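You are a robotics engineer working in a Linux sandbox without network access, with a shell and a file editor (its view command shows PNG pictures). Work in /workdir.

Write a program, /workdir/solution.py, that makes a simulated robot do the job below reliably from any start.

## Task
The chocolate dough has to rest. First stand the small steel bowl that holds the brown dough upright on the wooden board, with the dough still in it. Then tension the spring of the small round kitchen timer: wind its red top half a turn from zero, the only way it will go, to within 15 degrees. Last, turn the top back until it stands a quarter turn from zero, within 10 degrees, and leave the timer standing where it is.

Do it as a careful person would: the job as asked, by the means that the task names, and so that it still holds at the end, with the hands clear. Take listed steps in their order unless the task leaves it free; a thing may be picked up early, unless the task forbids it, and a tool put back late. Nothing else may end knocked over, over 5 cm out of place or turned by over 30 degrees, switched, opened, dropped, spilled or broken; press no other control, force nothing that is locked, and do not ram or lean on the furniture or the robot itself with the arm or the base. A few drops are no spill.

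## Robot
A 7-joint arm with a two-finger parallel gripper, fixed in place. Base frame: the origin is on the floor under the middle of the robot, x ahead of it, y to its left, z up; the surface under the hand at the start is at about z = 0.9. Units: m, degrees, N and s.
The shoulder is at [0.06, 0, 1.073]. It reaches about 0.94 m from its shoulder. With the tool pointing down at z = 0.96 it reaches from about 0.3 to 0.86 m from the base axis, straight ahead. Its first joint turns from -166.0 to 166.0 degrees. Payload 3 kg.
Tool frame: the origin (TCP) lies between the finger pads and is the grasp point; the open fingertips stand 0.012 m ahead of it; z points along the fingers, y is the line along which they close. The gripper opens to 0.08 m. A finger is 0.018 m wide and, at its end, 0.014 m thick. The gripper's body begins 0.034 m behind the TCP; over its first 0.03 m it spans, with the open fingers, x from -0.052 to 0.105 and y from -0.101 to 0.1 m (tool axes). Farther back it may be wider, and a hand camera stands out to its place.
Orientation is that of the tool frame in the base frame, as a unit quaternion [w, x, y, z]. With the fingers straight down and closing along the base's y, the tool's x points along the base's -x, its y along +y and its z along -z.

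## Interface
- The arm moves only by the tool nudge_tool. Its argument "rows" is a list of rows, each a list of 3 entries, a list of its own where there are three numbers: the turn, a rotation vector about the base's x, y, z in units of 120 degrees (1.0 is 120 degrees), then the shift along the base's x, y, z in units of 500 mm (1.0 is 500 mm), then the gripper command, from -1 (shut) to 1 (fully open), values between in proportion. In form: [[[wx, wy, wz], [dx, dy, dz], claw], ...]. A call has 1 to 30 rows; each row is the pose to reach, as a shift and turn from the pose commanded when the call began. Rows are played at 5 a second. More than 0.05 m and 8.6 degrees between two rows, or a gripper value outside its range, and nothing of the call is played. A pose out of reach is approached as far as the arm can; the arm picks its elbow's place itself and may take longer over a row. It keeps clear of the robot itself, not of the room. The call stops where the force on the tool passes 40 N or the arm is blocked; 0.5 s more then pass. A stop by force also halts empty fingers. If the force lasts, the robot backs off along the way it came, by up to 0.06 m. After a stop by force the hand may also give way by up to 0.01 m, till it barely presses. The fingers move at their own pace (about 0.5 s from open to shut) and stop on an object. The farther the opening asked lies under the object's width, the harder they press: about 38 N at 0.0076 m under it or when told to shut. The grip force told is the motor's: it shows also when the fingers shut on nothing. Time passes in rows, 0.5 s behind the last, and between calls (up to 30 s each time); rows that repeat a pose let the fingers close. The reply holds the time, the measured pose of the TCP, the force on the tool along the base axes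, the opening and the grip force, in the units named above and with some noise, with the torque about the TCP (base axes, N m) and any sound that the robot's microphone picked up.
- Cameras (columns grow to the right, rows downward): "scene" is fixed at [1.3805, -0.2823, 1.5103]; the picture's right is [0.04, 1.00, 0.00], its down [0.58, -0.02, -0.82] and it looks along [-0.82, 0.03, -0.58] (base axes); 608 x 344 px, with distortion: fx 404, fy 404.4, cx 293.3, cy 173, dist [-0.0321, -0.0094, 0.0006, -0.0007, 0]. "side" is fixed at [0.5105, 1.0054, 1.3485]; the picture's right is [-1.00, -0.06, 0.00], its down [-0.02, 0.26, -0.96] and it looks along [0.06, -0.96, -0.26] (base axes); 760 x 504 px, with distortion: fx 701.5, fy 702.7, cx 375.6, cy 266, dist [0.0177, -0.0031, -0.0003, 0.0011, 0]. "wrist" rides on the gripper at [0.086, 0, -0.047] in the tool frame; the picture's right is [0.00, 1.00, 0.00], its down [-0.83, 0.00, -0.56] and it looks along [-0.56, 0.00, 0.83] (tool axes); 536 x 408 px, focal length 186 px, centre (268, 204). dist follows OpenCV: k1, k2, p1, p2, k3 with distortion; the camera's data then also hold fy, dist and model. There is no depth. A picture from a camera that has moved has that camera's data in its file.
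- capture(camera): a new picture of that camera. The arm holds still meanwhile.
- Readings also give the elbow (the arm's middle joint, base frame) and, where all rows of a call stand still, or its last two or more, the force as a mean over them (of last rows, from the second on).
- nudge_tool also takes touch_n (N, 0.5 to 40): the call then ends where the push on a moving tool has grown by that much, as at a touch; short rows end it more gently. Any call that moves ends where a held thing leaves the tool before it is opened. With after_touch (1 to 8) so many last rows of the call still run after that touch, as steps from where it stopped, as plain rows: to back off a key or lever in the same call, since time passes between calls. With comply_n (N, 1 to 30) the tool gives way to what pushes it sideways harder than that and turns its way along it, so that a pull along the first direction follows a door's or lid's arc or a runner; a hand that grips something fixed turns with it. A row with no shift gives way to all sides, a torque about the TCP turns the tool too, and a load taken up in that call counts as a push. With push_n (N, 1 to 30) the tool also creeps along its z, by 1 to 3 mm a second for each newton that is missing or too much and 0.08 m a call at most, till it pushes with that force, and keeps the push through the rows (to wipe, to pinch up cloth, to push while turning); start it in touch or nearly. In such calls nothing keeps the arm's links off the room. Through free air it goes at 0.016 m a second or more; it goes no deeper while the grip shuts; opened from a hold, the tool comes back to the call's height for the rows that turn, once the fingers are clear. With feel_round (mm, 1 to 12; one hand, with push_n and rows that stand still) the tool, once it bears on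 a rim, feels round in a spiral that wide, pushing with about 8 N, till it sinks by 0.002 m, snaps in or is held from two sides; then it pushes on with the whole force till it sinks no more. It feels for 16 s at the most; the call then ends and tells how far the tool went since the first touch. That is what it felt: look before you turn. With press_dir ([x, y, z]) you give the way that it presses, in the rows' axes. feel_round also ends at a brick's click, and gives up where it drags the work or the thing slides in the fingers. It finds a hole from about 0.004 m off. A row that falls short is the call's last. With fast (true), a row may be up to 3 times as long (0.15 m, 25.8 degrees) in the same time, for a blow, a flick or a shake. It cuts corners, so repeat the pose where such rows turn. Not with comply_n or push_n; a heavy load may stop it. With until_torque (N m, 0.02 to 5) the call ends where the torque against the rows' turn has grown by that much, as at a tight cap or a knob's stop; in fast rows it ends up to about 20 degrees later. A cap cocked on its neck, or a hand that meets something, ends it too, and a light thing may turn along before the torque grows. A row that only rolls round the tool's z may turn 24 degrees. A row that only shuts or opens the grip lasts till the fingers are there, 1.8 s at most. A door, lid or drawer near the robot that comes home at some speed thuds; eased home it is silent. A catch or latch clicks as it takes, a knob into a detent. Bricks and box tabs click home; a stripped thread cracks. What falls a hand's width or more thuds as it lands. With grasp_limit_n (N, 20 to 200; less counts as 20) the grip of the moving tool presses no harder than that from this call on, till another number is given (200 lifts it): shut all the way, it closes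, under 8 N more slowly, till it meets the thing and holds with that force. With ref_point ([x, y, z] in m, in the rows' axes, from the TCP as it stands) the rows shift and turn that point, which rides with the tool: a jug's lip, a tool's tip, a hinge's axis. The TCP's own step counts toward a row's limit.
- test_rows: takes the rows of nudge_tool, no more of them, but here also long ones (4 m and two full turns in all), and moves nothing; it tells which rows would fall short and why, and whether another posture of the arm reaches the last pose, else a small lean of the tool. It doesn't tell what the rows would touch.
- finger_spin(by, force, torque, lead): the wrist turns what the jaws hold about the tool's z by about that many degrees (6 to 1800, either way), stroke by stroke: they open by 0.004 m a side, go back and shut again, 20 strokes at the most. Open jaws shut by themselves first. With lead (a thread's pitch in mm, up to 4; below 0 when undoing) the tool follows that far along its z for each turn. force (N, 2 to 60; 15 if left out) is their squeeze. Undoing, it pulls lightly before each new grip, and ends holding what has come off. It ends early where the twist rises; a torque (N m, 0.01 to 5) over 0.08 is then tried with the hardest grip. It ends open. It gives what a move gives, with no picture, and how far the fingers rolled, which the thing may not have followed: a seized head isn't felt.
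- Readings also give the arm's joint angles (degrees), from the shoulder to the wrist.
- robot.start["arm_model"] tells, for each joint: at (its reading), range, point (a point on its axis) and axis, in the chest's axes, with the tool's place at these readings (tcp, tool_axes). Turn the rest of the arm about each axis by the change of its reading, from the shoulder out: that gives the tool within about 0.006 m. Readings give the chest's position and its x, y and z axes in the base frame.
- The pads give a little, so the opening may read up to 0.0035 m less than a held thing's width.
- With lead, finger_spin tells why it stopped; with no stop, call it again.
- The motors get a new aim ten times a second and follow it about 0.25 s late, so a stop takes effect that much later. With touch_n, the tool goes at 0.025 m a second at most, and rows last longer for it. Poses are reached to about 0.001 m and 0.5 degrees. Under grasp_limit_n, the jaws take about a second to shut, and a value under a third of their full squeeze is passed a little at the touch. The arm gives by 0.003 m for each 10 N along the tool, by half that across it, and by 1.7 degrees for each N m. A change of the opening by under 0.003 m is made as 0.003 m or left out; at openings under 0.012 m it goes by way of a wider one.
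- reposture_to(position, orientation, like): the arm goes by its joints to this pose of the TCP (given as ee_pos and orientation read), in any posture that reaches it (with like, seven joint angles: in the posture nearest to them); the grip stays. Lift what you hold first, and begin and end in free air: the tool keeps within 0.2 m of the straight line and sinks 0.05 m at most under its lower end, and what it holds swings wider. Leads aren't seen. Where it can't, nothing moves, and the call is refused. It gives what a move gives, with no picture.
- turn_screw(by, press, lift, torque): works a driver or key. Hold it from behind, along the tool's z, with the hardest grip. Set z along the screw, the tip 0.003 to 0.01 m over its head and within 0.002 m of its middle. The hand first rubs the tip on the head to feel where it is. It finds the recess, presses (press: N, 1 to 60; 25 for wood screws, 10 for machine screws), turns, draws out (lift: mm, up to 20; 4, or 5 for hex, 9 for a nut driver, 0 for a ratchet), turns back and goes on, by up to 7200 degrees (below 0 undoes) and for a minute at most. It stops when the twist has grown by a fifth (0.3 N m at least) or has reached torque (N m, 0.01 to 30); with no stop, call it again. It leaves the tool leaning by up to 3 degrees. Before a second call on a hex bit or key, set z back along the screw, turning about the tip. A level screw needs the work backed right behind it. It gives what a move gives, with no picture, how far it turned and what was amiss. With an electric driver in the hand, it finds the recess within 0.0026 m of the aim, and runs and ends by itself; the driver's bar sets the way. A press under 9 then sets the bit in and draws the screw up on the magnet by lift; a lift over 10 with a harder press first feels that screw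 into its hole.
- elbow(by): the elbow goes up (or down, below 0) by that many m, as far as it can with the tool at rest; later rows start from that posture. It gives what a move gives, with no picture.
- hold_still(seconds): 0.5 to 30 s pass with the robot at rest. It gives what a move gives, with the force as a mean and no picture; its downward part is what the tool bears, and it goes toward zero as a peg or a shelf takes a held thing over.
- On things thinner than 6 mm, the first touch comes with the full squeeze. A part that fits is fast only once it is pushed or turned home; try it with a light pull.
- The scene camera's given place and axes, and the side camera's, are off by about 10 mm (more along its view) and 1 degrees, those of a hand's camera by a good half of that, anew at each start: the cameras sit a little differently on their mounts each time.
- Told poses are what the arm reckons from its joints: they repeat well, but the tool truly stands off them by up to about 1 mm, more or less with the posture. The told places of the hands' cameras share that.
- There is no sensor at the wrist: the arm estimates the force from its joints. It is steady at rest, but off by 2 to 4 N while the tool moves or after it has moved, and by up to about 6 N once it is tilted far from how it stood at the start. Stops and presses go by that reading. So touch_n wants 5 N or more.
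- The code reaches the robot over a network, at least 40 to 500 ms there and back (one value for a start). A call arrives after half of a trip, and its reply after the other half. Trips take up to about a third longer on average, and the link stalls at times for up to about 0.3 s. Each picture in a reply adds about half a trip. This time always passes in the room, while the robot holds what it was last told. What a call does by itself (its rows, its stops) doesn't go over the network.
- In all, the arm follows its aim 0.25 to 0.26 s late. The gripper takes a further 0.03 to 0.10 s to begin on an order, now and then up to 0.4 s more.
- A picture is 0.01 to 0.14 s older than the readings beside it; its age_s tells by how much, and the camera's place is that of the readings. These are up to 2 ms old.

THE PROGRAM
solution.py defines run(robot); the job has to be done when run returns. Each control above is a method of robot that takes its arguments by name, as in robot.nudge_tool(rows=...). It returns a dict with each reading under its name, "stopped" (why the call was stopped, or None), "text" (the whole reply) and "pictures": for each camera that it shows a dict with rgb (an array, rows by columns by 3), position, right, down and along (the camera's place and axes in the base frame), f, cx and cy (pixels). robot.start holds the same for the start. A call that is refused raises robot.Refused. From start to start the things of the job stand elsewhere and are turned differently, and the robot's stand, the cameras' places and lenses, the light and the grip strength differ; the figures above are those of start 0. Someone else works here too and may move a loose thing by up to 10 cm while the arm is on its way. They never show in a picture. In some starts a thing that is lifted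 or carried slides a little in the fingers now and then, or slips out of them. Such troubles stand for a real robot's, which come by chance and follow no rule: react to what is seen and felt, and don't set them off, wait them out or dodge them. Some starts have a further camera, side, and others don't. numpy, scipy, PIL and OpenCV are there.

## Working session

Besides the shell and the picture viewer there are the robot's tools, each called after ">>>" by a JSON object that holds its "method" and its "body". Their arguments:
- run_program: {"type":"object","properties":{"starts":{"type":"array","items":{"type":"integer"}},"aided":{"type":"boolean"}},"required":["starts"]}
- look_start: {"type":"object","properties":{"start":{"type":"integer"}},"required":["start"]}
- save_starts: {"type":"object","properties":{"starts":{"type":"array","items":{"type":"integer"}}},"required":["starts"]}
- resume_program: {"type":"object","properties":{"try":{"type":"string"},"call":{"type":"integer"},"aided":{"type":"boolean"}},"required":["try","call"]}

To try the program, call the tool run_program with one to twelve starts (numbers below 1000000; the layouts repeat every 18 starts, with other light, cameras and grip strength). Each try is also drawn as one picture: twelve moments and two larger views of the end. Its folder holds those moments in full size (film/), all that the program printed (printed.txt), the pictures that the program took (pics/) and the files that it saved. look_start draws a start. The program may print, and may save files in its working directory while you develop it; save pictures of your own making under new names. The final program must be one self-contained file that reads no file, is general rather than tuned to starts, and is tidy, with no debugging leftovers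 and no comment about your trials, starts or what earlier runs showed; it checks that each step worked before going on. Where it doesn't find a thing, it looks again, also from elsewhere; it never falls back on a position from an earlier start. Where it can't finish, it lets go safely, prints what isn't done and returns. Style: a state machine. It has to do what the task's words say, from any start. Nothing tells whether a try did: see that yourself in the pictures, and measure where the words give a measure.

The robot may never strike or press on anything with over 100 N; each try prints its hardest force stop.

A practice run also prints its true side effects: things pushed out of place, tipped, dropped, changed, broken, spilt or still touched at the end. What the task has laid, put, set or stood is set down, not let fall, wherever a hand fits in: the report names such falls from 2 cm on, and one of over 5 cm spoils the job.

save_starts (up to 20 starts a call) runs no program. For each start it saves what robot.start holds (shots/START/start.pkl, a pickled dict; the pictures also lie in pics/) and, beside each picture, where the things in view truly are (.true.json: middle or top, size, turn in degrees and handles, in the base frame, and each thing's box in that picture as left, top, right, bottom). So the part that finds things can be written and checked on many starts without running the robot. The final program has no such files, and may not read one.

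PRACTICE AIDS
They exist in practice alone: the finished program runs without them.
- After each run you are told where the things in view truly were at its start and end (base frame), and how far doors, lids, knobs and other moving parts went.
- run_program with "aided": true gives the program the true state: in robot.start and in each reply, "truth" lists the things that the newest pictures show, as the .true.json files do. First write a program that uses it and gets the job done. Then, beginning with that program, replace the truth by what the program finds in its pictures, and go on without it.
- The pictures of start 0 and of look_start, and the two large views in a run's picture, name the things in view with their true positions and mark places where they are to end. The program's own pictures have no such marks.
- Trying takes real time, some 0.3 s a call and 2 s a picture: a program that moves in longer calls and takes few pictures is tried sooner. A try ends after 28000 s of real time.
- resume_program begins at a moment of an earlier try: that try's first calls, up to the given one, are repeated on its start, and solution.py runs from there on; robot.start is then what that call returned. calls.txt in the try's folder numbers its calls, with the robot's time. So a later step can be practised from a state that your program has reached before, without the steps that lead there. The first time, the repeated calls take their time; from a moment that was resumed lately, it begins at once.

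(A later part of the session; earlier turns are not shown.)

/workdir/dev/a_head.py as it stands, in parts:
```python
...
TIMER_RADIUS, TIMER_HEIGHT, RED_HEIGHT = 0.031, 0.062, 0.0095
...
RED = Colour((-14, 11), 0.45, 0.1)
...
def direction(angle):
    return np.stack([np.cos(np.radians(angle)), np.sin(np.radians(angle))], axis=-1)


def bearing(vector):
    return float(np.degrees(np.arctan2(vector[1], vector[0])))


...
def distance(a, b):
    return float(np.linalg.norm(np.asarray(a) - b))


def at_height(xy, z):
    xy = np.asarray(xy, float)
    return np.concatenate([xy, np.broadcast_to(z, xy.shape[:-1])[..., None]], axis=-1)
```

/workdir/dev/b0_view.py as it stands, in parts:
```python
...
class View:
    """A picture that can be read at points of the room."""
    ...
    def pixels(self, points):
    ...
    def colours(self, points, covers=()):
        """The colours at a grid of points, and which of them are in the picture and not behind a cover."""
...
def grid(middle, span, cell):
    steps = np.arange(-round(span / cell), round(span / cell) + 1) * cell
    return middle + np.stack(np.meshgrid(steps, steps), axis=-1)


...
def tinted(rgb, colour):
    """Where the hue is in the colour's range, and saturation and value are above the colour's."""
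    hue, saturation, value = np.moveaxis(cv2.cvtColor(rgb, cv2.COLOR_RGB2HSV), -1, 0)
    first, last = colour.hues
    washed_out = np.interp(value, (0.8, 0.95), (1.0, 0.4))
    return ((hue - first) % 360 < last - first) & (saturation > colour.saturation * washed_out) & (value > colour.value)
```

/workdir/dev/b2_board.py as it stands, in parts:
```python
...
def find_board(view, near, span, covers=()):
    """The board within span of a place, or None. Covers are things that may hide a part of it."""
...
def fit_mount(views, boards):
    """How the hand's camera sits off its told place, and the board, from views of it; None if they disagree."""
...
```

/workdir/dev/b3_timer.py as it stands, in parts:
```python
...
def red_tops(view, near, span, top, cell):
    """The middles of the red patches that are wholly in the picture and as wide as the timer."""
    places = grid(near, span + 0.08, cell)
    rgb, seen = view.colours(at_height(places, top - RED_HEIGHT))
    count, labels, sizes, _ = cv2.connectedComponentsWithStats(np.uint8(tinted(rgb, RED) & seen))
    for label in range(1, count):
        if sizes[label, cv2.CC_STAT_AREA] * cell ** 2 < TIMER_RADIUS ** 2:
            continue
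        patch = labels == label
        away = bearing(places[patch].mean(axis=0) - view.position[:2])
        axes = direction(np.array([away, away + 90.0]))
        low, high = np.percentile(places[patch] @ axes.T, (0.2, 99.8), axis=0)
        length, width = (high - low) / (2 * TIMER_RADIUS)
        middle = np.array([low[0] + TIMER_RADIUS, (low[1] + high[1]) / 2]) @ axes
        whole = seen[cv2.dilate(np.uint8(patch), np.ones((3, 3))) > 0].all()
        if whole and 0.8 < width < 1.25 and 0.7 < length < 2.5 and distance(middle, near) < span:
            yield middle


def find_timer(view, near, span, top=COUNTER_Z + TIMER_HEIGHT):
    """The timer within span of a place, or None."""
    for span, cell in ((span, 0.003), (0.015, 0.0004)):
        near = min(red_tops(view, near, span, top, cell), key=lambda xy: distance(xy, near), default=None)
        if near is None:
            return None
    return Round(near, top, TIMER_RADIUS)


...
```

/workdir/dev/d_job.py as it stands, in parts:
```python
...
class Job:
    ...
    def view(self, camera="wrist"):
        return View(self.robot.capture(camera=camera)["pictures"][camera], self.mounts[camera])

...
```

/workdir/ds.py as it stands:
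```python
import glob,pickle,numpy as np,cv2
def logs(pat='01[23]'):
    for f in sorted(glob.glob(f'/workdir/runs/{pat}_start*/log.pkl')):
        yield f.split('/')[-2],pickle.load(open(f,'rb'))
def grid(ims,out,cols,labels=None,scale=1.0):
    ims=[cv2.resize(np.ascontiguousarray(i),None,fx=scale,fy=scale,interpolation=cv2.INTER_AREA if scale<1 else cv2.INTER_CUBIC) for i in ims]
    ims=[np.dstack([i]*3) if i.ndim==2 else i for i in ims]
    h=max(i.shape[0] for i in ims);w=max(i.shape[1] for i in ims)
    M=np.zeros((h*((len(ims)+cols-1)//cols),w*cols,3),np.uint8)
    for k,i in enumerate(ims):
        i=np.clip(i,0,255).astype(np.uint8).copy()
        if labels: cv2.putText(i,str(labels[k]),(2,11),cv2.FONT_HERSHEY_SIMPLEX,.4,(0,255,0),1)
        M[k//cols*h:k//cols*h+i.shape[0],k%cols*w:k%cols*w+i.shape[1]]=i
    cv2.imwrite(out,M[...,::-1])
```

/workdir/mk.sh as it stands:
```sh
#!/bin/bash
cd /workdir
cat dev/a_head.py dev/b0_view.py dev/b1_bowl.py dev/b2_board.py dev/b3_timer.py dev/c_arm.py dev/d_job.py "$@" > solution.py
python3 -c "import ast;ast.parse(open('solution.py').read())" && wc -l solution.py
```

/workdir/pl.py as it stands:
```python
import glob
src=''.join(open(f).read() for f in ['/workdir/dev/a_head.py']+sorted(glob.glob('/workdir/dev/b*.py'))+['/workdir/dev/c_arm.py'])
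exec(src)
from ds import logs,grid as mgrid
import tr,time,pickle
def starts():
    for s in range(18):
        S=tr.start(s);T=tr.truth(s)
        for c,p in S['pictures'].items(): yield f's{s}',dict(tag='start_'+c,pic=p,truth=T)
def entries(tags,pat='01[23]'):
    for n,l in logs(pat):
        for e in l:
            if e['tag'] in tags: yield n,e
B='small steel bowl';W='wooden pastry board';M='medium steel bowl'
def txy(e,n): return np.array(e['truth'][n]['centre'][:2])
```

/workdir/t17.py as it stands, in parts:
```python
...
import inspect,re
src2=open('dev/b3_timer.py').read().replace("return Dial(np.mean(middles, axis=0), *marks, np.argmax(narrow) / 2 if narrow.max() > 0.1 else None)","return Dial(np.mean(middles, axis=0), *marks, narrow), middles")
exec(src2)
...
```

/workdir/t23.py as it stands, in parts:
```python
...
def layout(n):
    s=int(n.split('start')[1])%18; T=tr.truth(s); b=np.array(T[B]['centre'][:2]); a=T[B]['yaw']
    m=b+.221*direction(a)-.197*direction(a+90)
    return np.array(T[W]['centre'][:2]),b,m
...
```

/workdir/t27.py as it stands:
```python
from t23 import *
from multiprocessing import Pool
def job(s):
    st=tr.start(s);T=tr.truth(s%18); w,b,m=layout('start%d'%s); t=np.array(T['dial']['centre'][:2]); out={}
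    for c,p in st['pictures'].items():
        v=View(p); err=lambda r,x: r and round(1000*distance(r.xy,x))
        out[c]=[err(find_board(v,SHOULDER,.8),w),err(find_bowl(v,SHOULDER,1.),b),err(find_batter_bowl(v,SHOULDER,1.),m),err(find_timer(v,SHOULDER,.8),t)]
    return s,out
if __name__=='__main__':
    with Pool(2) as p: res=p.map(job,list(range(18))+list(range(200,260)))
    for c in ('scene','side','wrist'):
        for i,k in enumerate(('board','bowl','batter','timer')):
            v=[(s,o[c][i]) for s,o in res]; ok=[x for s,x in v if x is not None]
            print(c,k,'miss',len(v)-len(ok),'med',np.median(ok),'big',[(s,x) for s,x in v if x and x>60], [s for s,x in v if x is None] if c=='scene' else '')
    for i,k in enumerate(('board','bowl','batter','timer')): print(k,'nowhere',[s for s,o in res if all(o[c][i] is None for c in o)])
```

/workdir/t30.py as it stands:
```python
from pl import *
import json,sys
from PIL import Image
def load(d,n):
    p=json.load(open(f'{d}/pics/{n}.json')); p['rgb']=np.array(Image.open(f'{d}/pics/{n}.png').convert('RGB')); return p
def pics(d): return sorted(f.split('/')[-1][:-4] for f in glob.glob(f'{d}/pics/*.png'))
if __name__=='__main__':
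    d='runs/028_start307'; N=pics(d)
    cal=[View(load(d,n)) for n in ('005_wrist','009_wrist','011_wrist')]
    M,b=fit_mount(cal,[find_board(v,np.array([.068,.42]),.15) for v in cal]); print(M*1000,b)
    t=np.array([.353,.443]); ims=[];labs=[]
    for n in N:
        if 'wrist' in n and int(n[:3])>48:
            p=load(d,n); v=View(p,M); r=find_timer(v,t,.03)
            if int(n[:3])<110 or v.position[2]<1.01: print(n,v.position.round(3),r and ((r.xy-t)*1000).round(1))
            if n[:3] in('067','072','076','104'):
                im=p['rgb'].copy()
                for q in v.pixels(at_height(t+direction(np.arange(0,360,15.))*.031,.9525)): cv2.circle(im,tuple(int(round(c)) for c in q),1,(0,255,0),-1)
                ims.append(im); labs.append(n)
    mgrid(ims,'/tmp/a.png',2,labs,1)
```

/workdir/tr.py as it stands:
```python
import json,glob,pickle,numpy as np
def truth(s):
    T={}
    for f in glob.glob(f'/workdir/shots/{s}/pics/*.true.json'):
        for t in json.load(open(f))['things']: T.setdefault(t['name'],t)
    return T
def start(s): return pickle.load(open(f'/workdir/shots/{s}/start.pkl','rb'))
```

```bash
cd /workdir && python3 t27.py > /tmp/before.txt; python3 - <<'EOF'
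p='dev/b3_timer.py'; s=open(p).read()
old=s[s.index("        patch = labels == label"):s.index("def find_timer")]
new='''        patch = labels == label
        offsets = places[patch] - view.position[:2]
        axes = direction(bearing(offsets.mean(axis=0)) + np.array([0.0, 90.0]))
        ahead, aside = axes @ offsets.T
        nearest, farthest = np.percentile(ahead, (0.2, 99.8))
        away = max(nearest + TIMER_RADIUS, 0.001)
        right, left = np.percentile(aside * away / np.maximum(ahead, away), (0.2, 99.8))  # without the perspective
        length, width = np.array([farthest - nearest, left - right]) / (2 * TIMER_RADIUS)
        middle = view.position[:2] + np.array([away, (right + left) / 2]) @ axes
        whole = seen[cv2.dilate(np.uint8(patch), np.ones((3, 3))) > 0].all()
        if whole and 0.8 < width < 1.25 and 0.7 < length < 3.0 and distance(middle, near) < span:
            yield middle


'''
open(p,'w').write(s.replace(old,new))
EOF
cat > t32.py <<'EOF'
from t30 import *
import t23
from collections import defaultdict
def sizes(view, near, span, top, cell):
    places = grid(near, span + 0.08, cell)
    rgb, seen = view.colours(at_height(places, top - RED_HEIGHT))
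    count, labels, sz, _ = cv2.connectedComponentsWithStats(np.uint8(tinted(rgb, RED) & seen))
    label=1+np.argmax(sz[1:,4]); patch = labels == label
    offsets = places[patch] - view.position[:2]
    axes = direction(bearing(offsets.mean(axis=0)) + np.array([0.0, 90.0]))
    ahead, aside = axes @ offsets.T
    nearest, farthest = np.percentile(ahead, (0.2, 99.8))
    away = max(nearest + TIMER_RADIUS, 0.001)
    right, left = np.percentile(aside * away / np.maximum(ahead, away), (0.2, 99.8))
    middle = view.position[:2] + np.array([away, (right + left) / 2]) @ axes
    return np.r_[np.array([farthest - nearest, left - right]) / (2 * TIMER_RADIUS),1000*(axes@(middle-near))]
d='runs/028_start307'
cal=[View(load(d,n)) for n in ('005_wrist','009_wrist','011_wrist')]
M,b=fit_mount(cal,[find_board(v,np.array([.068,.42]),.15) for v in cal])
np.set_printoptions(suppress=True,precision=2)
for n in ('076','104','208','277'):
    v=View(load(d,n+'_wrist'),M); print(n,v.position[2].round(3),sizes(v,np.array([.353,.443]),.015,.962,.0004),find_timer(v,np.array([.353,.443]),.012) is not None)
R=defaultdict(list)
for n,l in logs('02[0-2]'):
    cal=[e for e in l if e['tag']=='calibrate' and not e['mount'].any()][-3:]
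    s=[(View(e['pic']),find_board(View(e['pic']),t23.layout(n)[0],.15)) for e in cal]; M=fit_mount(*zip(*[x for x in s if x[1]]))[0]
    for e in l:
        if e['tag'] in('stroke','lower_hand','read_dial'):
            v=View(e['pic'],M); t=e['pose'][:2]
            R[e['tag'],round(e['pose'][5]/5)*5].append(np.r_[sizes(v,t,.015,.962,.0004),find_timer(v,t,.012) is not None])
for k,a in sorted(R.items()):
    a=np.array(a); print(k,len(a),'min',a.min(0),'max',a.max(0))
EOF
python3 t32.py; python3 t27.py > /tmp/after.txt; diff /tmp/before.txt /tmp/after.txt; grep timer /tmp/after.txt
```

```text
076 0.975 [ 2.07  1.04  4.77 -1.25] True
104 0.974 [ 2.11  1.03  4.34 -1.52] True
208 0.983 [ 1.86  1.01  4.   -1.27] True
277 0.983 [ 1.77  1.01  2.73 -1.96] True
('lower_hand', -20) 2 min [ 1.09  0.99  1.27 -2.37  1.  ] max [ 1.09  1.    1.47 -1.08  1.  ]
('lower_hand', -15) 4 min [ 1.08  0.98  0.39 -1.89  1.  ] max [1.09 1.   1.19 0.19 1.  ]
('lower_hand', 0) 53 min [ 1.02  0.95 -0.01 -2.55  1.  ] max [1.08 1.03 4.03 1.55 1.  ]
('read_dial', 0) 410 min [ 0.82  0.93 -1.43 -5.46  1.  ] max [1.06 1.02 5.33 3.34 1.  ]
('stroke', -20) 6 min [ 1.22  1.    1.8  -3.58  1.  ] max [ 1.49  1.01  3.46 -1.61  1.  ]
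('stroke', -15) 12 min [ 1.54  0.96  0.58 -1.69  1.  ] max [1.94 1.02 2.58 0.51 1.  ]
('stroke', 0) 92 min [ 1.14  0.95 -0.94 -2.24  1.  ] max [1.44 1.03 4.47 1.52 1.  ]
scene timer miss 1 med 19.0 big [] [13]
side timer miss 5 med 12.0 big [(204, 65), (208, 92), (225, 95)] 
wrist timer miss 9 med 7.0 big [] 
timer nowhere []
```

```bash
cd /workdir && ./mk.sh dev/z_dev.py
```

```text
990 solution.py
```

>>> {"method": "run_program", "body": {"starts": [307,318,319,320,321,322,323,325,334,343,352,326]}}

```text
start 307: the program ran to its end; ended at 223 s after 152 calls; force stops 0; side effects: none; picture: runs/029_start307/film.png
truly, at the start (base frame, m): small steel bowl middle [0.161, 0.818, 0.959], turned 0.0 degrees; wooden pastry board middle [0.068, 0.42, 0.908], turned 90.0 degrees; dial middle [0.353, 0.443, 0.948], turned to 0.0 degrees (shut 0.0, open 355.0); teaspoon middle [-0.176, 0.525, 0.907], turned -6.0 degrees; wooden spoon middle [-0.22, 0.59, 0.908], turned 4.0 degrees; hob plus key middle [-0.095, 0.714, 0.903], slid to -0.0 (shut 0.0, open 0.002)
truly, at the end (base frame, m): small steel bowl middle [0.066, 0.418, 0.961], turned 48.0 degrees; wooden pastry board middle [0.068, 0.42, 0.908], turned 90.0 degrees; dial middle [0.355, 0.442, 0.948], turned to 90.7 degrees (shut 0.0, open 355.0); chocolate dough middle [0.068, 0.412, 0.942]; teaspoon middle [-0.176, 0.525, 0.907], turned -6.0 degrees
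truly, parts that move: dial turns from 0 (shut) to 355 (open) degrees: 0 at the start, 0 to 182.9 on the way, 90.7 at the end; hob plus key slides from 0 (shut) to 2 (open) mm: -0 at the start, -0 to -0 on the way, -0 at the end; hob minus key slides from 0 (shut) to 2 (open) mm: -0 at the start, -0 to -0 on the way, -0 at the end; right ring key slides from 0 (shut) to 2 (open) mm: -0 at the start, -0 to -0 on the way, -0 at the end; middle ring key slides from 0 (shut) to 2 (open) mm: -0 at the start, -0 to -0 on the way, -0 at the end; front left ring key slides from 0 (shut) to 2 (open) mm: -0 at the start, -0 to -0 on the way, -0 at the end
sW cal sO sB vB ap grasp lift(d25 s2) c(d23 s3) c(d23 s3) c(d25 s4) c(d26 s4) c(d24 s4) set_down(z2) let_go vB vT([-20, -55, 7]) R(0) lh s(60) s(120) s(150) s(181) R(181) lh s(136) s(93) R(92) vB t=223
Done: the bowl stands on the board and the timer at 91 degrees.

start 318: the program ran to its end; ended at 223 s after 146 calls; force stops 0; side effects: none; picture: runs/029_start318/film.png
truly, at the start (base frame, m): small steel bowl middle [0.111, 0.868, 0.959], turned 0.0 degrees; wooden pastry board middle [0.024, 0.414, 0.908], turned -178.0 degrees; dial middle [0.517, 0.581, 0.948], turned to 0.0 degrees (shut 0.0, open 355.0); teaspoon middle [-0.22, 0.575, 0.907], turned -6.0 degrees; wooden spoon middle [-0.27, 0.64, 0.908], turned 4.0 degrees; hob plus key middle [-0.145, 0.764, 0.903], slid to -0.0 (shut 0.0, open 0.002); hob minus key middle [-0.185, 0.764, 0.903], slid to -0.0 (shut 0.0, open 0.002); right ring key middle [-0.245, 0.764, 0.903], slid to -0.0 (shut 0.0, open 0.002); middle ring key middle [-0.285, 0.764, 0.903], slid to -0.0 (shut 0.0, open 0.002)
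truly, at the end (base frame, m): small steel bowl middle [0.024, 0.416, 0.961], turned -28.0 degrees; wooden pastry board middle [0.024, 0.414, 0.908], turned -178.0 degrees; dial middle [0.519, 0.58, 0.948], turned to 90.8 degrees (shut 0.0, open 355.0); chocolate dough middle [0.009, 0.397, 0.944]
truly, parts that move: dial turns from 0 (shut) to 355 (open) degrees: 0 at the start, 0 to 181.1 on the way, 90.8 at the end; hob plus key slides from 0 (shut) to 2 (open) mm: -0 at the start, -0 to -0 on the way, -0 at the end; hob minus key slides from 0 (shut) to 2 (open) mm: -0 at the start, -0 to -0 on the way, -0 at the end; right ring key slides from 0 (shut) to 2 (open) mm: -0 at the start, -0 to -0 on the way, -0 at the end; middle ring key slides from 0 (shut) to 2 (open) mm: -0 at the start, -0 to -0 on the way, -0 at the end; front left ring key slides from 0 (shut) to 2 (open) mm: -0 at the start, -0 to -0 on the way, -0 at the end
sW cal sO sB vB ap grasp lift(d25 s1) c(d28 s4) c(d10 s4) c(d11 s3) c(d12 s0) c(d12 s0) c(d11 s0) set_down(z1) let_go vB vT([0, -137, -67]) R(0) lh s(60) s(120) s(181) R(178) lh s(134) s(92) R(92) vB t=223
Done: the bowl stands on the board and the timer at 91 degrees.

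start 319: the program ran to its end; ended at 226 s after 118 calls; force stops 0; side effects: none; picture: runs/029_start319/film.png
truly, at the start (base frame, m): small steel bowl middle [0.918, -0.161, 0.959], turned -90.0 degrees; wooden pastry board middle [0.459, -0.075, 0.908], turned -177.0 degrees; dial middle [0.4, -0.592, 0.948], turned to 0.0 degrees (shut 0.0, open 355.0); medium steel bowl middle [0.721, -0.382, 0.952], turned -90.0 degrees; vanilla batter middle [0.723, -0.386, 0.916]; kitchen timer middle [0.4, -0.592, 0.917], turned -161.0 degrees
truly, at the end (base frame, m): small steel bowl middle [0.457, -0.076, 0.961], turned -142.0 degrees; wooden pastry board middle [0.459, -0.075, 0.908], turned -177.0 degrees; dial middle [0.399, -0.592, 0.948], turned to 88.8 degrees (shut 0.0, open 355.0); chocolate dough middle [0.457, -0.068, 0.942]
truly, parts that move: dial turns from 0 (shut) to 355 (open) degrees: 0 at the start, 0 to 181.6 on the way, 88.8 at the end; hob plus key slides from 0 (shut) to 2 (open) mm: -0 at the start, -0 to -0 on the way, -0 at the end; hob minus key slides from 0 (shut) to 2 (open) mm: -0 at the start, -0 to -0 on the way, -0 at the end; right ring key slides from 0 (shut) to 2 (open) mm: -0 at the start, -0 to -0 on the way, -0 at the end; middle ring key slides from 0 (shut) to 2 (open) mm: -0 at the start, -0 to -0 on the way, -0 at the end; front left ring key slides from 0 (shut) to 2 (open) mm: -0 at the start, -0 to -0 on the way, -0 at the end; back left ring key slides from 0 (shut) to 2 (open) mm: -0 at the start, -0 to -0 on the way, -0 at the end
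sW cal sO sB vB ap grasp lift(d25 s0) c(d26 s0) c(d23 s0) c(d21 s0) c(d22 s0) c(d22 s0) c(d22 s0) set_down(z-1) let_go vB vT([0, -165, 90]) R(0) lh s(182) R(178) lh s(92) R(89) vB t=225
Done: the bowl stands on the board and the timer at 89 degrees.

start 320: the program ran to its end; ended at 228 s after 123 calls; force stops 0; side effects: none; picture: runs/029_start320/film.png
truly, at the start (base frame, m): small steel bowl middle [0.061, 0.868, 0.959], turned 0.0 degrees; wooden pastry board middle [0.019, 0.466, 0.908], turned 0.0 degrees; dial middle [0.451, 0.499, 0.948], turned to 0.0 degrees (shut 0.0, open 355.0); teaspoon middle [-0.27, 0.575, 0.907], turned -6.0 degrees; wooden spoon middle [-0.32, 0.64, 0.908], turned 4.0 degrees
truly, at the end (base frame, m): small steel bowl middle [0.021, 0.466, 0.961], turned 3.0 degrees; wooden pastry board middle [0.019, 0.466, 0.908], turned 0.0 degrees; dial middle [0.452, 0.499, 0.948], turned to 88.6 degrees (shut 0.0, open 355.0); chocolate dough middle [0.017, 0.461, 0.942]
truly, parts that move: dial turns from 0 (shut) to 355 (open) degrees: 0 at the start, 0 to 182.2 on the way, 88.6 at the end; hob plus key slides from 0 (shut) to 2 (open) mm: -0 at the start, -0 to -0 on the way, -0 at the end; hob minus key slides from 0 (shut) to 2 (open) mm: -0 at the start, -0 to -0 on the way, -0 at the end; right ring key slides from 0 (shut) to 2 (open) mm: -0 at the start, -0 to -0 on the way, -0 at the end; middle ring key slides from 0 (shut) to 2 (open) mm: -0 at the start, -0 to -0 on the way, -0 at the end; front left ring key slides from 0 (shut) to 2 (open) mm: -0 at the start, -0 to -0 on the way, -0 at the end
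sW cal sO sB vB ap grasp lift(d25 s0) c(d21 s0) c(d21 s1) c(d24 s1) c(d24 s1) c(d21 s1) set_down(z-1) let_go vB vT([0, -165, 80]) R(0) lh s(182) R(180) lh s(92) R(89) vB t=227
Done: the bowl stands on the board and the timer at 89 degrees.

start 321: the program ran to its end; ended at 219 s after 140 calls; force stops 0; side effects: none; picture: runs/029_start321/film.png
truly, at the start (base frame, m): small steel bowl middle [0.161, 0.868, 0.959], turned 0.0 degrees; wooden pastry board middle [0.068, 0.47, 0.908], turned 90.0 degrees; dial middle [0.334, 0.463, 0.948], turned to 0.0 degrees (shut 0.0, open 355.0); kitchen timer middle [0.334, 0.463, 0.917], turned 132.0 degrees
truly, at the end (base frame, m): small steel bowl middle [0.065, 0.471, 0.961], turned 8.0 degrees; wooden pastry board middle [0.068, 0.47, 0.908], turned 90.0 degrees; dial middle [0.335, 0.462, 0.948], turned to 90.8 degrees (shut 0.0, open 355.0); chocolate dough middle [0.063, 0.465, 0.942]; teaspoon middle [-0.176, 0.575, 0.907], turned -6.0 degrees
truly, parts that move: dial turns from 0 (shut) to 355 (open) degrees: 0 at the start, 0 to 181.4 on the way, 90.8 at the end; hob plus key slides from 0 (shut) to 2 (open) mm: -0 at the start, -0 to -0 on the way, -0 at the end; hob minus key slides from 0 (shut) to 2 (open) mm: -0 at the start, -0 to -0 on the way, -0 at the end; right ring key slides from 0 (shut) to 2 (open) mm: -0 at the start, -0 to -0 on the way, -0 at the end; middle ring key slides from 0 (shut) to 2 (open) mm: -0 at the start, -0 to -0 on the way, -0 at the end; front left ring key slides from 0 (shut) to 2 (open) mm: -0 at the start, -0 to -0 on the way, -0 at the end
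sW cal sO sB vB ap grasp lift(d25 s1) c(d28 s1) c(d28 s1) c(d27 s1) c(d27 s1) c(d27 s1) set_down(z2) let_go vB vT([0, -57, 25]) R(0) lh s(61) s(120) s(181) R(179) lh s(135) s(93) R(93) vB t=219
Done: the bowl stands on the board and the timer at 92 degrees.

start 322: the program ran to its end; ended at 255 s after 137 calls; force stops 0; side effects: none; picture: runs/029_start322/film.png
truly, at the start (base frame, m): small steel bowl middle [0.111, 0.818, 0.959], turned 0.0 degrees; wooden pastry board middle [0.018, 0.42, 0.908], turned 90.0 degrees; dial middle [0.374, 0.408, 0.948], turned to 0.0 degrees (shut 0.0, open 355.0); teaspoon middle [-0.226, 0.525, 0.907], turned -6.0 degrees; wooden spoon middle [-0.27, 0.59, 0.908], turned 4.0 degrees; hob plus key middle [-0.145, 0.714, 0.903], slid to -0.0 (shut 0.0, open 0.002); hob minus key middle [-0.185, 0.714, 0.903], slid to -0.0 (shut 0.0, open 0.002); right ring key middle [-0.245, 0.714, 0.903], slid to -0.0 (shut 0.0, open 0.002); middle ring key middle [-0.285, 0.714, 0.903], slid to -0.0 (shut 0.0, open 0.002); front left ring key middle [-0.325, 0.714, 0.903], slid to -0.0 (shut 0.0, open 0.002); back left ring key middle [-0.365, 0.714, 0.903], slid to -0.0 (shut 0.0, open 0.002); hob power key middle [-0.425, 0.714, 0.903], slid to -0.0 (shut 0.0, open 0.002)
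truly, at the end (base frame, m): small steel bowl middle [0.015, 0.417, 0.961], turned 40.0 degrees; wooden pastry board middle [0.018, 0.42, 0.908], turned 90.0 degrees; dial middle [0.374, 0.408, 0.948], turned to 88.8 degrees (shut 0.0, open 355.0); chocolate dough middle [0.017, 0.409, 0.942]; teaspoon middle [-0.226, 0.525, 0.907], turned -6.0 degrees
truly, parts that move: dial turns from 0 (shut) to 355 (open) degrees: 0 at the start, 0 to 179.3 on the way, 88.8 at the end; hob plus key slides from 0 (shut) to 2 (open) mm: -0 at the start, -0 to -0 on the way, -0 at the end; hob minus key slides from 0 (shut) to 2 (open) mm: -0 at the start, -0 to -0 on the way, -0 at the end; right ring key slides from 0 (shut) to 2 (open) mm: -0 at the start, -0 to -0 on the way, -0 at the end; middle ring key slides from 0 (shut) to 2 (open) mm: -0 at the start, -0 to -0 on the way, -0 at the end; front left ring key slides from 0 (shut) to 2 (open) mm: -0 at the start, -0 to -0 on the way, -0 at the end; back left ring key slides from 0 (shut) to 2 (open) mm: -0 at the start, -0 to -0 on the way, -0 at the end; hob power key slides from 0 (shut) to 2 (open) mm: -0 at the start, -0 to -0 on the way, -0 at the end
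sW cal sO sB vB ap grasp lift(d25 s20) c(d24 s20) c(d28 s20) c(d25 s20) c(d27 s21) c(d26 s21) set_down(z5) let_go vB vT([0, -90, -5]) R(0) lh s(61) s(120) s(181) R(175) lh s(92) R(90) vB t=254
Done: the bowl stands on the board and the timer at 89 degrees.

start 323: the program ran to its end; ended at 242 s after 152 calls; force stops 0; side effects: none; picture: runs/029_start323/film.png
truly, at the start (base frame, m): small steel bowl middle [0.111, 0.818, 0.959], turned 0.0 degrees; wooden pastry board middle [0.018, 0.42, 0.908], turned 90.0 degrees; dial middle [0.26, 0.439, 0.948], turned to 0.0 degrees (shut 0.0, open 355.0); teaspoon middle [-0.226, 0.525, 0.907], turned -6.0 degrees; wooden spoon middle [-0.27, 0.59, 0.908], turned 4.0 degrees; hob plus key middle [-0.145, 0.714, 0.903], slid to -0.0 (shut 0.0, open 0.002); kitchen timer middle [0.26, 0.439, 0.917], turned 108.0 degrees; hob minus key middle [-0.185, 0.714, 0.903], slid to -0.0 (shut 0.0, open 0.002); right ring key middle [-0.245, 0.714, 0.903], slid to -0.0 (shut 0.0, open 0.002); middle ring key middle [-0.285, 0.714, 0.903], slid to -0.0 (shut 0.0, open 0.002); chocolate dough middle [0.107, 0.814, 0.94]; medium steel bowl middle [0.332, 0.621, 0.952], turned 0.0 degrees; front left ring key middle [-0.325, 0.714, 0.903], slid to -0.0 (shut 0.0, open 0.002)
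truly, at the end (base frame, m): small steel bowl middle [0.013, 0.422, 0.961], turned -17.0 degrees; wooden pastry board middle [0.018, 0.42, 0.908], turned 90.0 degrees; dial middle [0.26, 0.437, 0.948], turned to 90.9 degrees (shut 0.0, open 355.0); chocolate dough middle [0.008, 0.418, 0.942]; kitchen timer middle [0.26, 0.437, 0.917], turned 105.0 degrees; teaspoon middle [-0.226, 0.525, 0.907], turned -6.0 degrees
truly, parts that move: dial turns from 0 (shut) to 355 (open) degrees: 0 at the start, 0 to 181.6 on the way, 90.9 at the end; hob plus key slides from 0 (shut) to 2 (open) mm: -0 at the start, -0 to -0 on the way, -0 at the end; hob minus key slides from 0 (shut) to 2 (open) mm: -0 at the start, -0 to -0 on the way, -0 at the end; right ring key slides from 0 (shut) to 2 (open) mm: -0 at the start, -0 to -0 on the way, -0 at the end; middle ring key slides from 0 (shut) to 2 (open) mm: -0 at the start, -0 to -0 on the way, -0 at the end; front left ring key slides from 0 (shut) to 2 (open) mm: -0 at the start, -0 to -0 on the way, -0 at the end
sW cal sO sB vB ap grasp lift(d25 s7) c(d24 s9) c(d24 s11) c(d25 s11) c(d25 s11) c(d26 s11) set_down(z3) let_go vB vT([0, -32, 27]) R(0) lh s(45) s(89) s(134) s(181) R(179) lh s(135) s(92) R(91) vB t=242
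Done: the bowl stands on the board and the timer at 91 degrees.

start 325: the program ran to its end; ended at 221 s after 149 calls; force stops 0; side effects: none; picture: runs/029_start325/film.png
truly, at the start (base frame, m): small steel bowl middle [0.161, 0.818, 0.959], turned 0.0 degrees; wooden pastry board middle [0.068, 0.42, 0.908], turned 90.0 degrees; dial middle [0.353, 0.443, 0.948], turned to 0.0 degrees (shut 0.0, open 355.0); kitchen timer middle [0.353, 0.443, 0.917], turned 135.0 degrees; teaspoon middle [-0.176, 0.525, 0.907], turned -6.0 degrees
truly, at the end (base frame, m): small steel bowl middle [0.067, 0.422, 0.961], turned -32.0 degrees; wooden pastry board middle [0.068, 0.42, 0.908], turned 90.0 degrees; dial middle [0.354, 0.442, 0.948], turned to 88.9 degrees (shut 0.0, open 355.0); chocolate dough middle [0.061, 0.42, 0.942]; teaspoon middle [-0.176, 0.525, 0.907], turned -6.0 degrees
truly, parts that move: dial turns from 0 (shut) to 355 (open) degrees: 0 at the start, 0 to 182.8 on the way, 88.9 at the end; hob plus key slides from 0 (shut) to 2 (open) mm: -0 at the start, -0 to -0 on the way, -0 at the end; hob minus key slides from 0 (shut) to 2 (open) mm: -0 at the start, -0 to -0 on the way, -0 at the end; right ring key slides from 0 (shut) to 2 (open) mm: -0 at the start, -0 to -0 on the way, -0 at the end; middle ring key slides from 0 (shut) to 2 (open) mm: -0 at the start, -0 to -0 on the way, -0 at the end; front left ring key slides from 0 (shut) to 2 (open) mm: -0 at the start, -0 to -0 on the way, -0 at the end; back left ring key slides from 0 (shut) to 2 (open) mm: -0 at the start, -0 to -0 on the way, -0 at the end
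sW cal sO sB vB ap grasp lift(d25 s0) c(d28 s0) c(d28 s0) c(d29 s0) c(d29 s0) c(d28 s0) set_down(z4) let_go vB vT([-15, -50, 2]) R(0) lh s(45) s(90) s(135) s(181) R(181) lh s(136) s(92) R(92) vB t=220
Done: the bowl stands on the board and the timer at 92 degrees.

start 334: the program ran to its end; ended at 238 s after 149 calls; force stops 0; side effects: none; picture: runs/029_start334/film.png
truly, at the start (base frame, m): small steel bowl middle [0.061, 0.868, 0.959], turned 0.0 degrees; wooden pastry board middle [-0.008, 0.493, 0.908], turned 10.0 degrees; dial middle [0.237, 0.493, 0.948], turned to 0.0 degrees (shut 0.0, open 355.0); kitchen timer middle [0.237, 0.493, 0.917], turned 71.0 degrees; medium steel bowl middle [0.282, 0.671, 0.952], turned 0.0 degrees; vanilla batter middle [0.286, 0.673, 0.916]
truly, at the end (base frame, m): small steel bowl middle [-0.01, 0.496, 0.961], turned 6.0 degrees; wooden pastry board middle [-0.008, 0.493, 0.908], turned 10.0 degrees; dial middle [0.238, 0.492, 0.948], turned to 87.2 degrees (shut 0.0, open 355.0); chocolate dough middle [-0.015, 0.488, 0.942]; kitchen timer middle [0.238, 0.492, 0.917], turned 69.0 degrees
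truly, parts that move: dial turns from 0 (shut) to 355 (open) degrees: 0 at the start, 0 to 183.8 on the way, 87.2 at the end; hob plus key slides from 0 (shut) to 2 (open) mm: -0 at the start, -0 to -0 on the way, -0 at the end; hob minus key slides from 0 (shut) to 2 (open) mm: -0 at the start, -0 to -0 on the way, -0 at the end; right ring key slides from 0 (shut) to 2 (open) mm: -0 at the start, -0 to -0 on the way, -0 at the end; middle ring key slides from 0 (shut) to 2 (open) mm: -0 at the start, -0 to -0 on the way, -0 at the end
sW cal sO sB vB ap grasp lift(d25 s0) c(d24 s0) c(d24 s0) c(d24 s0) c(d11 s0) c(d9 s0) set_down(z-12) let_go vB vT([-15, -30, 20]) R(0) lh s(45) s(89) s(134) s(181) R(182) lh s(136) s(92) R(89) vB t=237
Done: the bowl stands on the board and the timer at 88 degrees.

start 343: the program ran to its end; ended at 222 s after 149 calls; force stops 0; side effects: none; picture: runs/029_start343/film.png
truly, at the start (base frame, m): small steel bowl middle [0.161, 0.818, 0.959], turned 0.0 degrees; wooden pastry board middle [0.068, 0.42, 0.908], turned 90.0 degrees; dial middle [0.353, 0.443, 0.948], turned to 0.0 degrees (shut 0.0, open 355.0); teaspoon middle [-0.176, 0.525, 0.907], turned -6.0 degrees; wooden spoon middle [-0.22, 0.59, 0.908], turned 4.0 degrees; right ring key middle [-0.195, 0.714, 0.903], slid to -0.0 (shut 0.0, open 0.002)
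truly, at the end (base frame, m): small steel bowl middle [0.066, 0.422, 0.961], turned -32.0 degrees; wooden pastry board middle [0.068, 0.42, 0.908], turned 90.0 degrees; dial middle [0.351, 0.442, 0.948], turned to 90.9 degrees (shut 0.0, open 355.0); chocolate dough middle [0.053, 0.405, 0.943]; teaspoon middle [-0.176, 0.525, 0.907], turned -6.0 degrees
truly, parts that move: dial turns from 0 (shut) to 355 (open) degrees: 0 at the start, 0 to 182.5 on the way, 90.9 at the end; right ring key slides from 0 (shut) to 2 (open) mm: -0 at the start, -0 to -0 on the way, -0 at the end; hob plus key slides from 0 (shut) to 2 (open) mm: -0 at the start, -0 to -0 on the way, -0 at the end; hob minus key slides from 0 (shut) to 2 (open) mm: -0 at the start, -0 to -0 on the way, -0 at the end; middle ring key slides from 0 (shut) to 2 (open) mm: -0 at the start, -0 to -0 on the way, -0 at the end; front left ring key slides from 0 (shut) to 2 (open) mm: -0 at the start, -0 to -0 on the way, -0 at the end; back left ring key slides from 0 (shut) to 2 (open) mm: -0 at the start, -0 to -0 on the way, -0 at the end
sW cal sO sB vB ap grasp lift(d25 s3) c(d25 s12) c(d12 s13) c(d10 s13) c(d11 s13) c(d11 s13) set_down(z2) let_go vB vT([-20, -55, 7]) R(0) lh s(60) s(120) s(181) R(180) lh s(135) s(93) R(92) vB t=222
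Done: the bowl stands on the board and the timer at 92 degrees.

start 352: the program ran to its end; ended at 235 s after 152 calls; force stops 0; side effects: none; picture: runs/029_start352/film.png
truly, at the start (base frame, m): small steel bowl middle [0.061, 0.868, 0.959], turned 0.0 degrees; wooden pastry board middle [-0.008, 0.493, 0.908], turned 10.0 degrees; dial middle [0.237, 0.493, 0.948], turned to 0.0 degrees (shut 0.0, open 355.0); teaspoon middle [-0.27, 0.575, 0.907], turned -6.0 degrees; wooden spoon middle [-0.32, 0.64, 0.908], turned 4.0 degrees; kitchen timer middle [0.237, 0.493, 0.917], turned 71.0 degrees; hob plus key middle [-0.195, 0.764, 0.903], slid to -0.0 (shut 0.0, open 0.002); hob minus key middle [-0.235, 0.764, 0.903], slid to -0.0 (shut 0.0, open 0.002); right ring key middle [-0.295, 0.764, 0.903], slid to -0.0 (shut 0.0, open 0.002)
truly, at the end (base frame, m): small steel bowl middle [-0.005, 0.493, 0.961], turned 5.0 degrees; wooden pastry board middle [-0.008, 0.493, 0.908], turned 10.0 degrees; dial middle [0.237, 0.491, 0.948], turned to 91.4 degrees (shut 0.0, open 355.0); chocolate dough middle [-0.011, 0.487, 0.942]; kitchen timer middle [0.237, 0.491, 0.917], turned 71.0 degrees
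truly, parts that move: dial turns from 0 (shut) to 355 (open) degrees: 0 at the start, 0 to 183.4 on the way, 91.4 at the end; hob plus key slides from 0 (shut) to 2 (open) mm: -0 at the start, -0 to -0 on the way, -0 at the end; hob minus key slides from 0 (shut) to 2 (open) mm: -0 at the start, -0 to -0 on the way, -0 at the end; right ring key slides from 0 (shut) to 2 (open) mm: -0 at the start, -0 to -0 on the way, -0 at the end; middle ring key slides from 0 (shut) to 2 (open) mm: -0 at the start, -0 to -0 on the way, -0 at the end; front left ring key slides from 0 (shut) to 2 (open) mm: -0 at the start, -0 to -0 on the way, -0 at the end
sW cal sO sB vB ap grasp lift(d25 s9) c(d24 s16) c(d23 s16) c(d24 s18) c(d20 s18) c(d19 s18) set_down(z2) let_go vB vT([-15, -35, 25]) R(0) lh s(45) s(90) s(135) s(181) R(181) lh s(136) s(92) R(92) vB t=235
Done: the bowl stands on the board and the timer at 91 degrees.

start 326: the program ran to its end; ended at 248 s after 143 calls; force stops 0; side effects: none; picture: runs/029_start326/film.png
truly, at the start (base frame, m): small steel bowl middle [0.868, -0.061, 0.959], turned -90.0 degrees; wooden pastry board middle [0.47, 0.032, 0.908], turned 0.0 degrees; dial middle [0.481, -0.212, 0.948], turned to 0.0 degrees (shut 0.0, open 355.0); kitchen timer middle [0.481, -0.212, 0.917], turned 110.0 degrees; medium steel bowl middle [0.671, -0.282, 0.952], turned -90.0 degrees; vanilla batter middle [0.673, -0.286, 0.916]
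truly, at the end (base frame, m): small steel bowl middle [0.465, 0.034, 0.961], turned -28.0 degrees; wooden pastry board middle [0.47, 0.032, 0.908], turned 0.0 degrees; dial middle [0.478, -0.211, 0.948], turned to 88.5 degrees (shut 0.0, open 355.0); chocolate dough middle [0.459, 0.032, 0.942]; kitchen timer middle [0.478, -0.211, 0.917], turned 106.0 degrees; teaspoon middle [0.575, 0.276, 0.907], turned -96.0 degrees
truly, parts that move: dial turns from 0 (shut) to 355 (open) degrees: 0 at the start, 0 to 183.4 on the way, 88.5 at the end; hob plus key slides from 0 (shut) to 2 (open) mm: -0 at the start, -0 to -0 on the way, -0 at the end; hob minus key slides from 0 (shut) to 2 (open) mm: -0 at the start, -0 to -0 on the way, -0 at the end; right ring key slides from 0 (shut) to 2 (open) mm: -0 at the start, -0 to -0 on the way, -0 at the end; middle ring key slides from 0 (shut) to 2 (open) mm: -0 at the start, -0 to -0 on the way, -0 at the end; front left ring key slides from 0 (shut) to 2 (open) mm: -0 at the start, -0 to -0 on the way, -0 at the end
sW cal sO sB vB ap grasp lift(d25 s22) c(d31 s24) c(d30 s24) c(d31 s24) c(d31 s25) c(d23 s25) set_down(z3) let_go vB vT([0, -40, 30]) R(0) lh s(60) s(120) s(181) R(181) lh s(136) s(92) R(89) vB t=248
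Done: the bowl stands on the board and the timer at 89 degrees.
```

```bash
cd /workdir && cat > t33.py <<'EOF'
from pl import *
import sys
ims=[];labs=[]
for f in sys.argv[1:]:
    l=pickle.load(open(f'runs/{f}/log.pkl','rb'))
    c=[e for e in l if e['tag']=='carry']; s=[e for e in l if e['tag']=='carry_scene']
    for k in (0,len(c)-3,len(c)-2,len(c)-1):
        ims.append(cv2.resize(np.array(c[k]['pic']['rgb']),None,fx=.6,fy=.6,interpolation=cv2.INTER_AREA)); labs.append(f'{f[4:]} {k} d{1000*s[k]["hold"][1]:.0f} s{s[k]["hold"][2]:.0f}')
    for k in (0,len(c)-3,len(c)-2,len(c)-1):
        e=s[k]; v=View(e['pic'],e['mount']); p=v.pixels(np.r_[e['pose'][:2]+.06*direction(e['hold'][0]),1.0]).astype(int)
        x=np.clip(p[0]-64,0,608-128); y=np.clip(p[1]-49,0,344-98)
        ims.append(cv2.resize(np.array(e['pic']['rgb'])[y:y+98,x:x+128],None,fx=2.5,fy=2.5,interpolation=cv2.INTER_CUBIC)); labs.append('')
mgrid(ims,'/tmp/a.png',4,labs,1)
EOF
python3 t33.py 029_start326 029_start334
```

```text
(no output)
```

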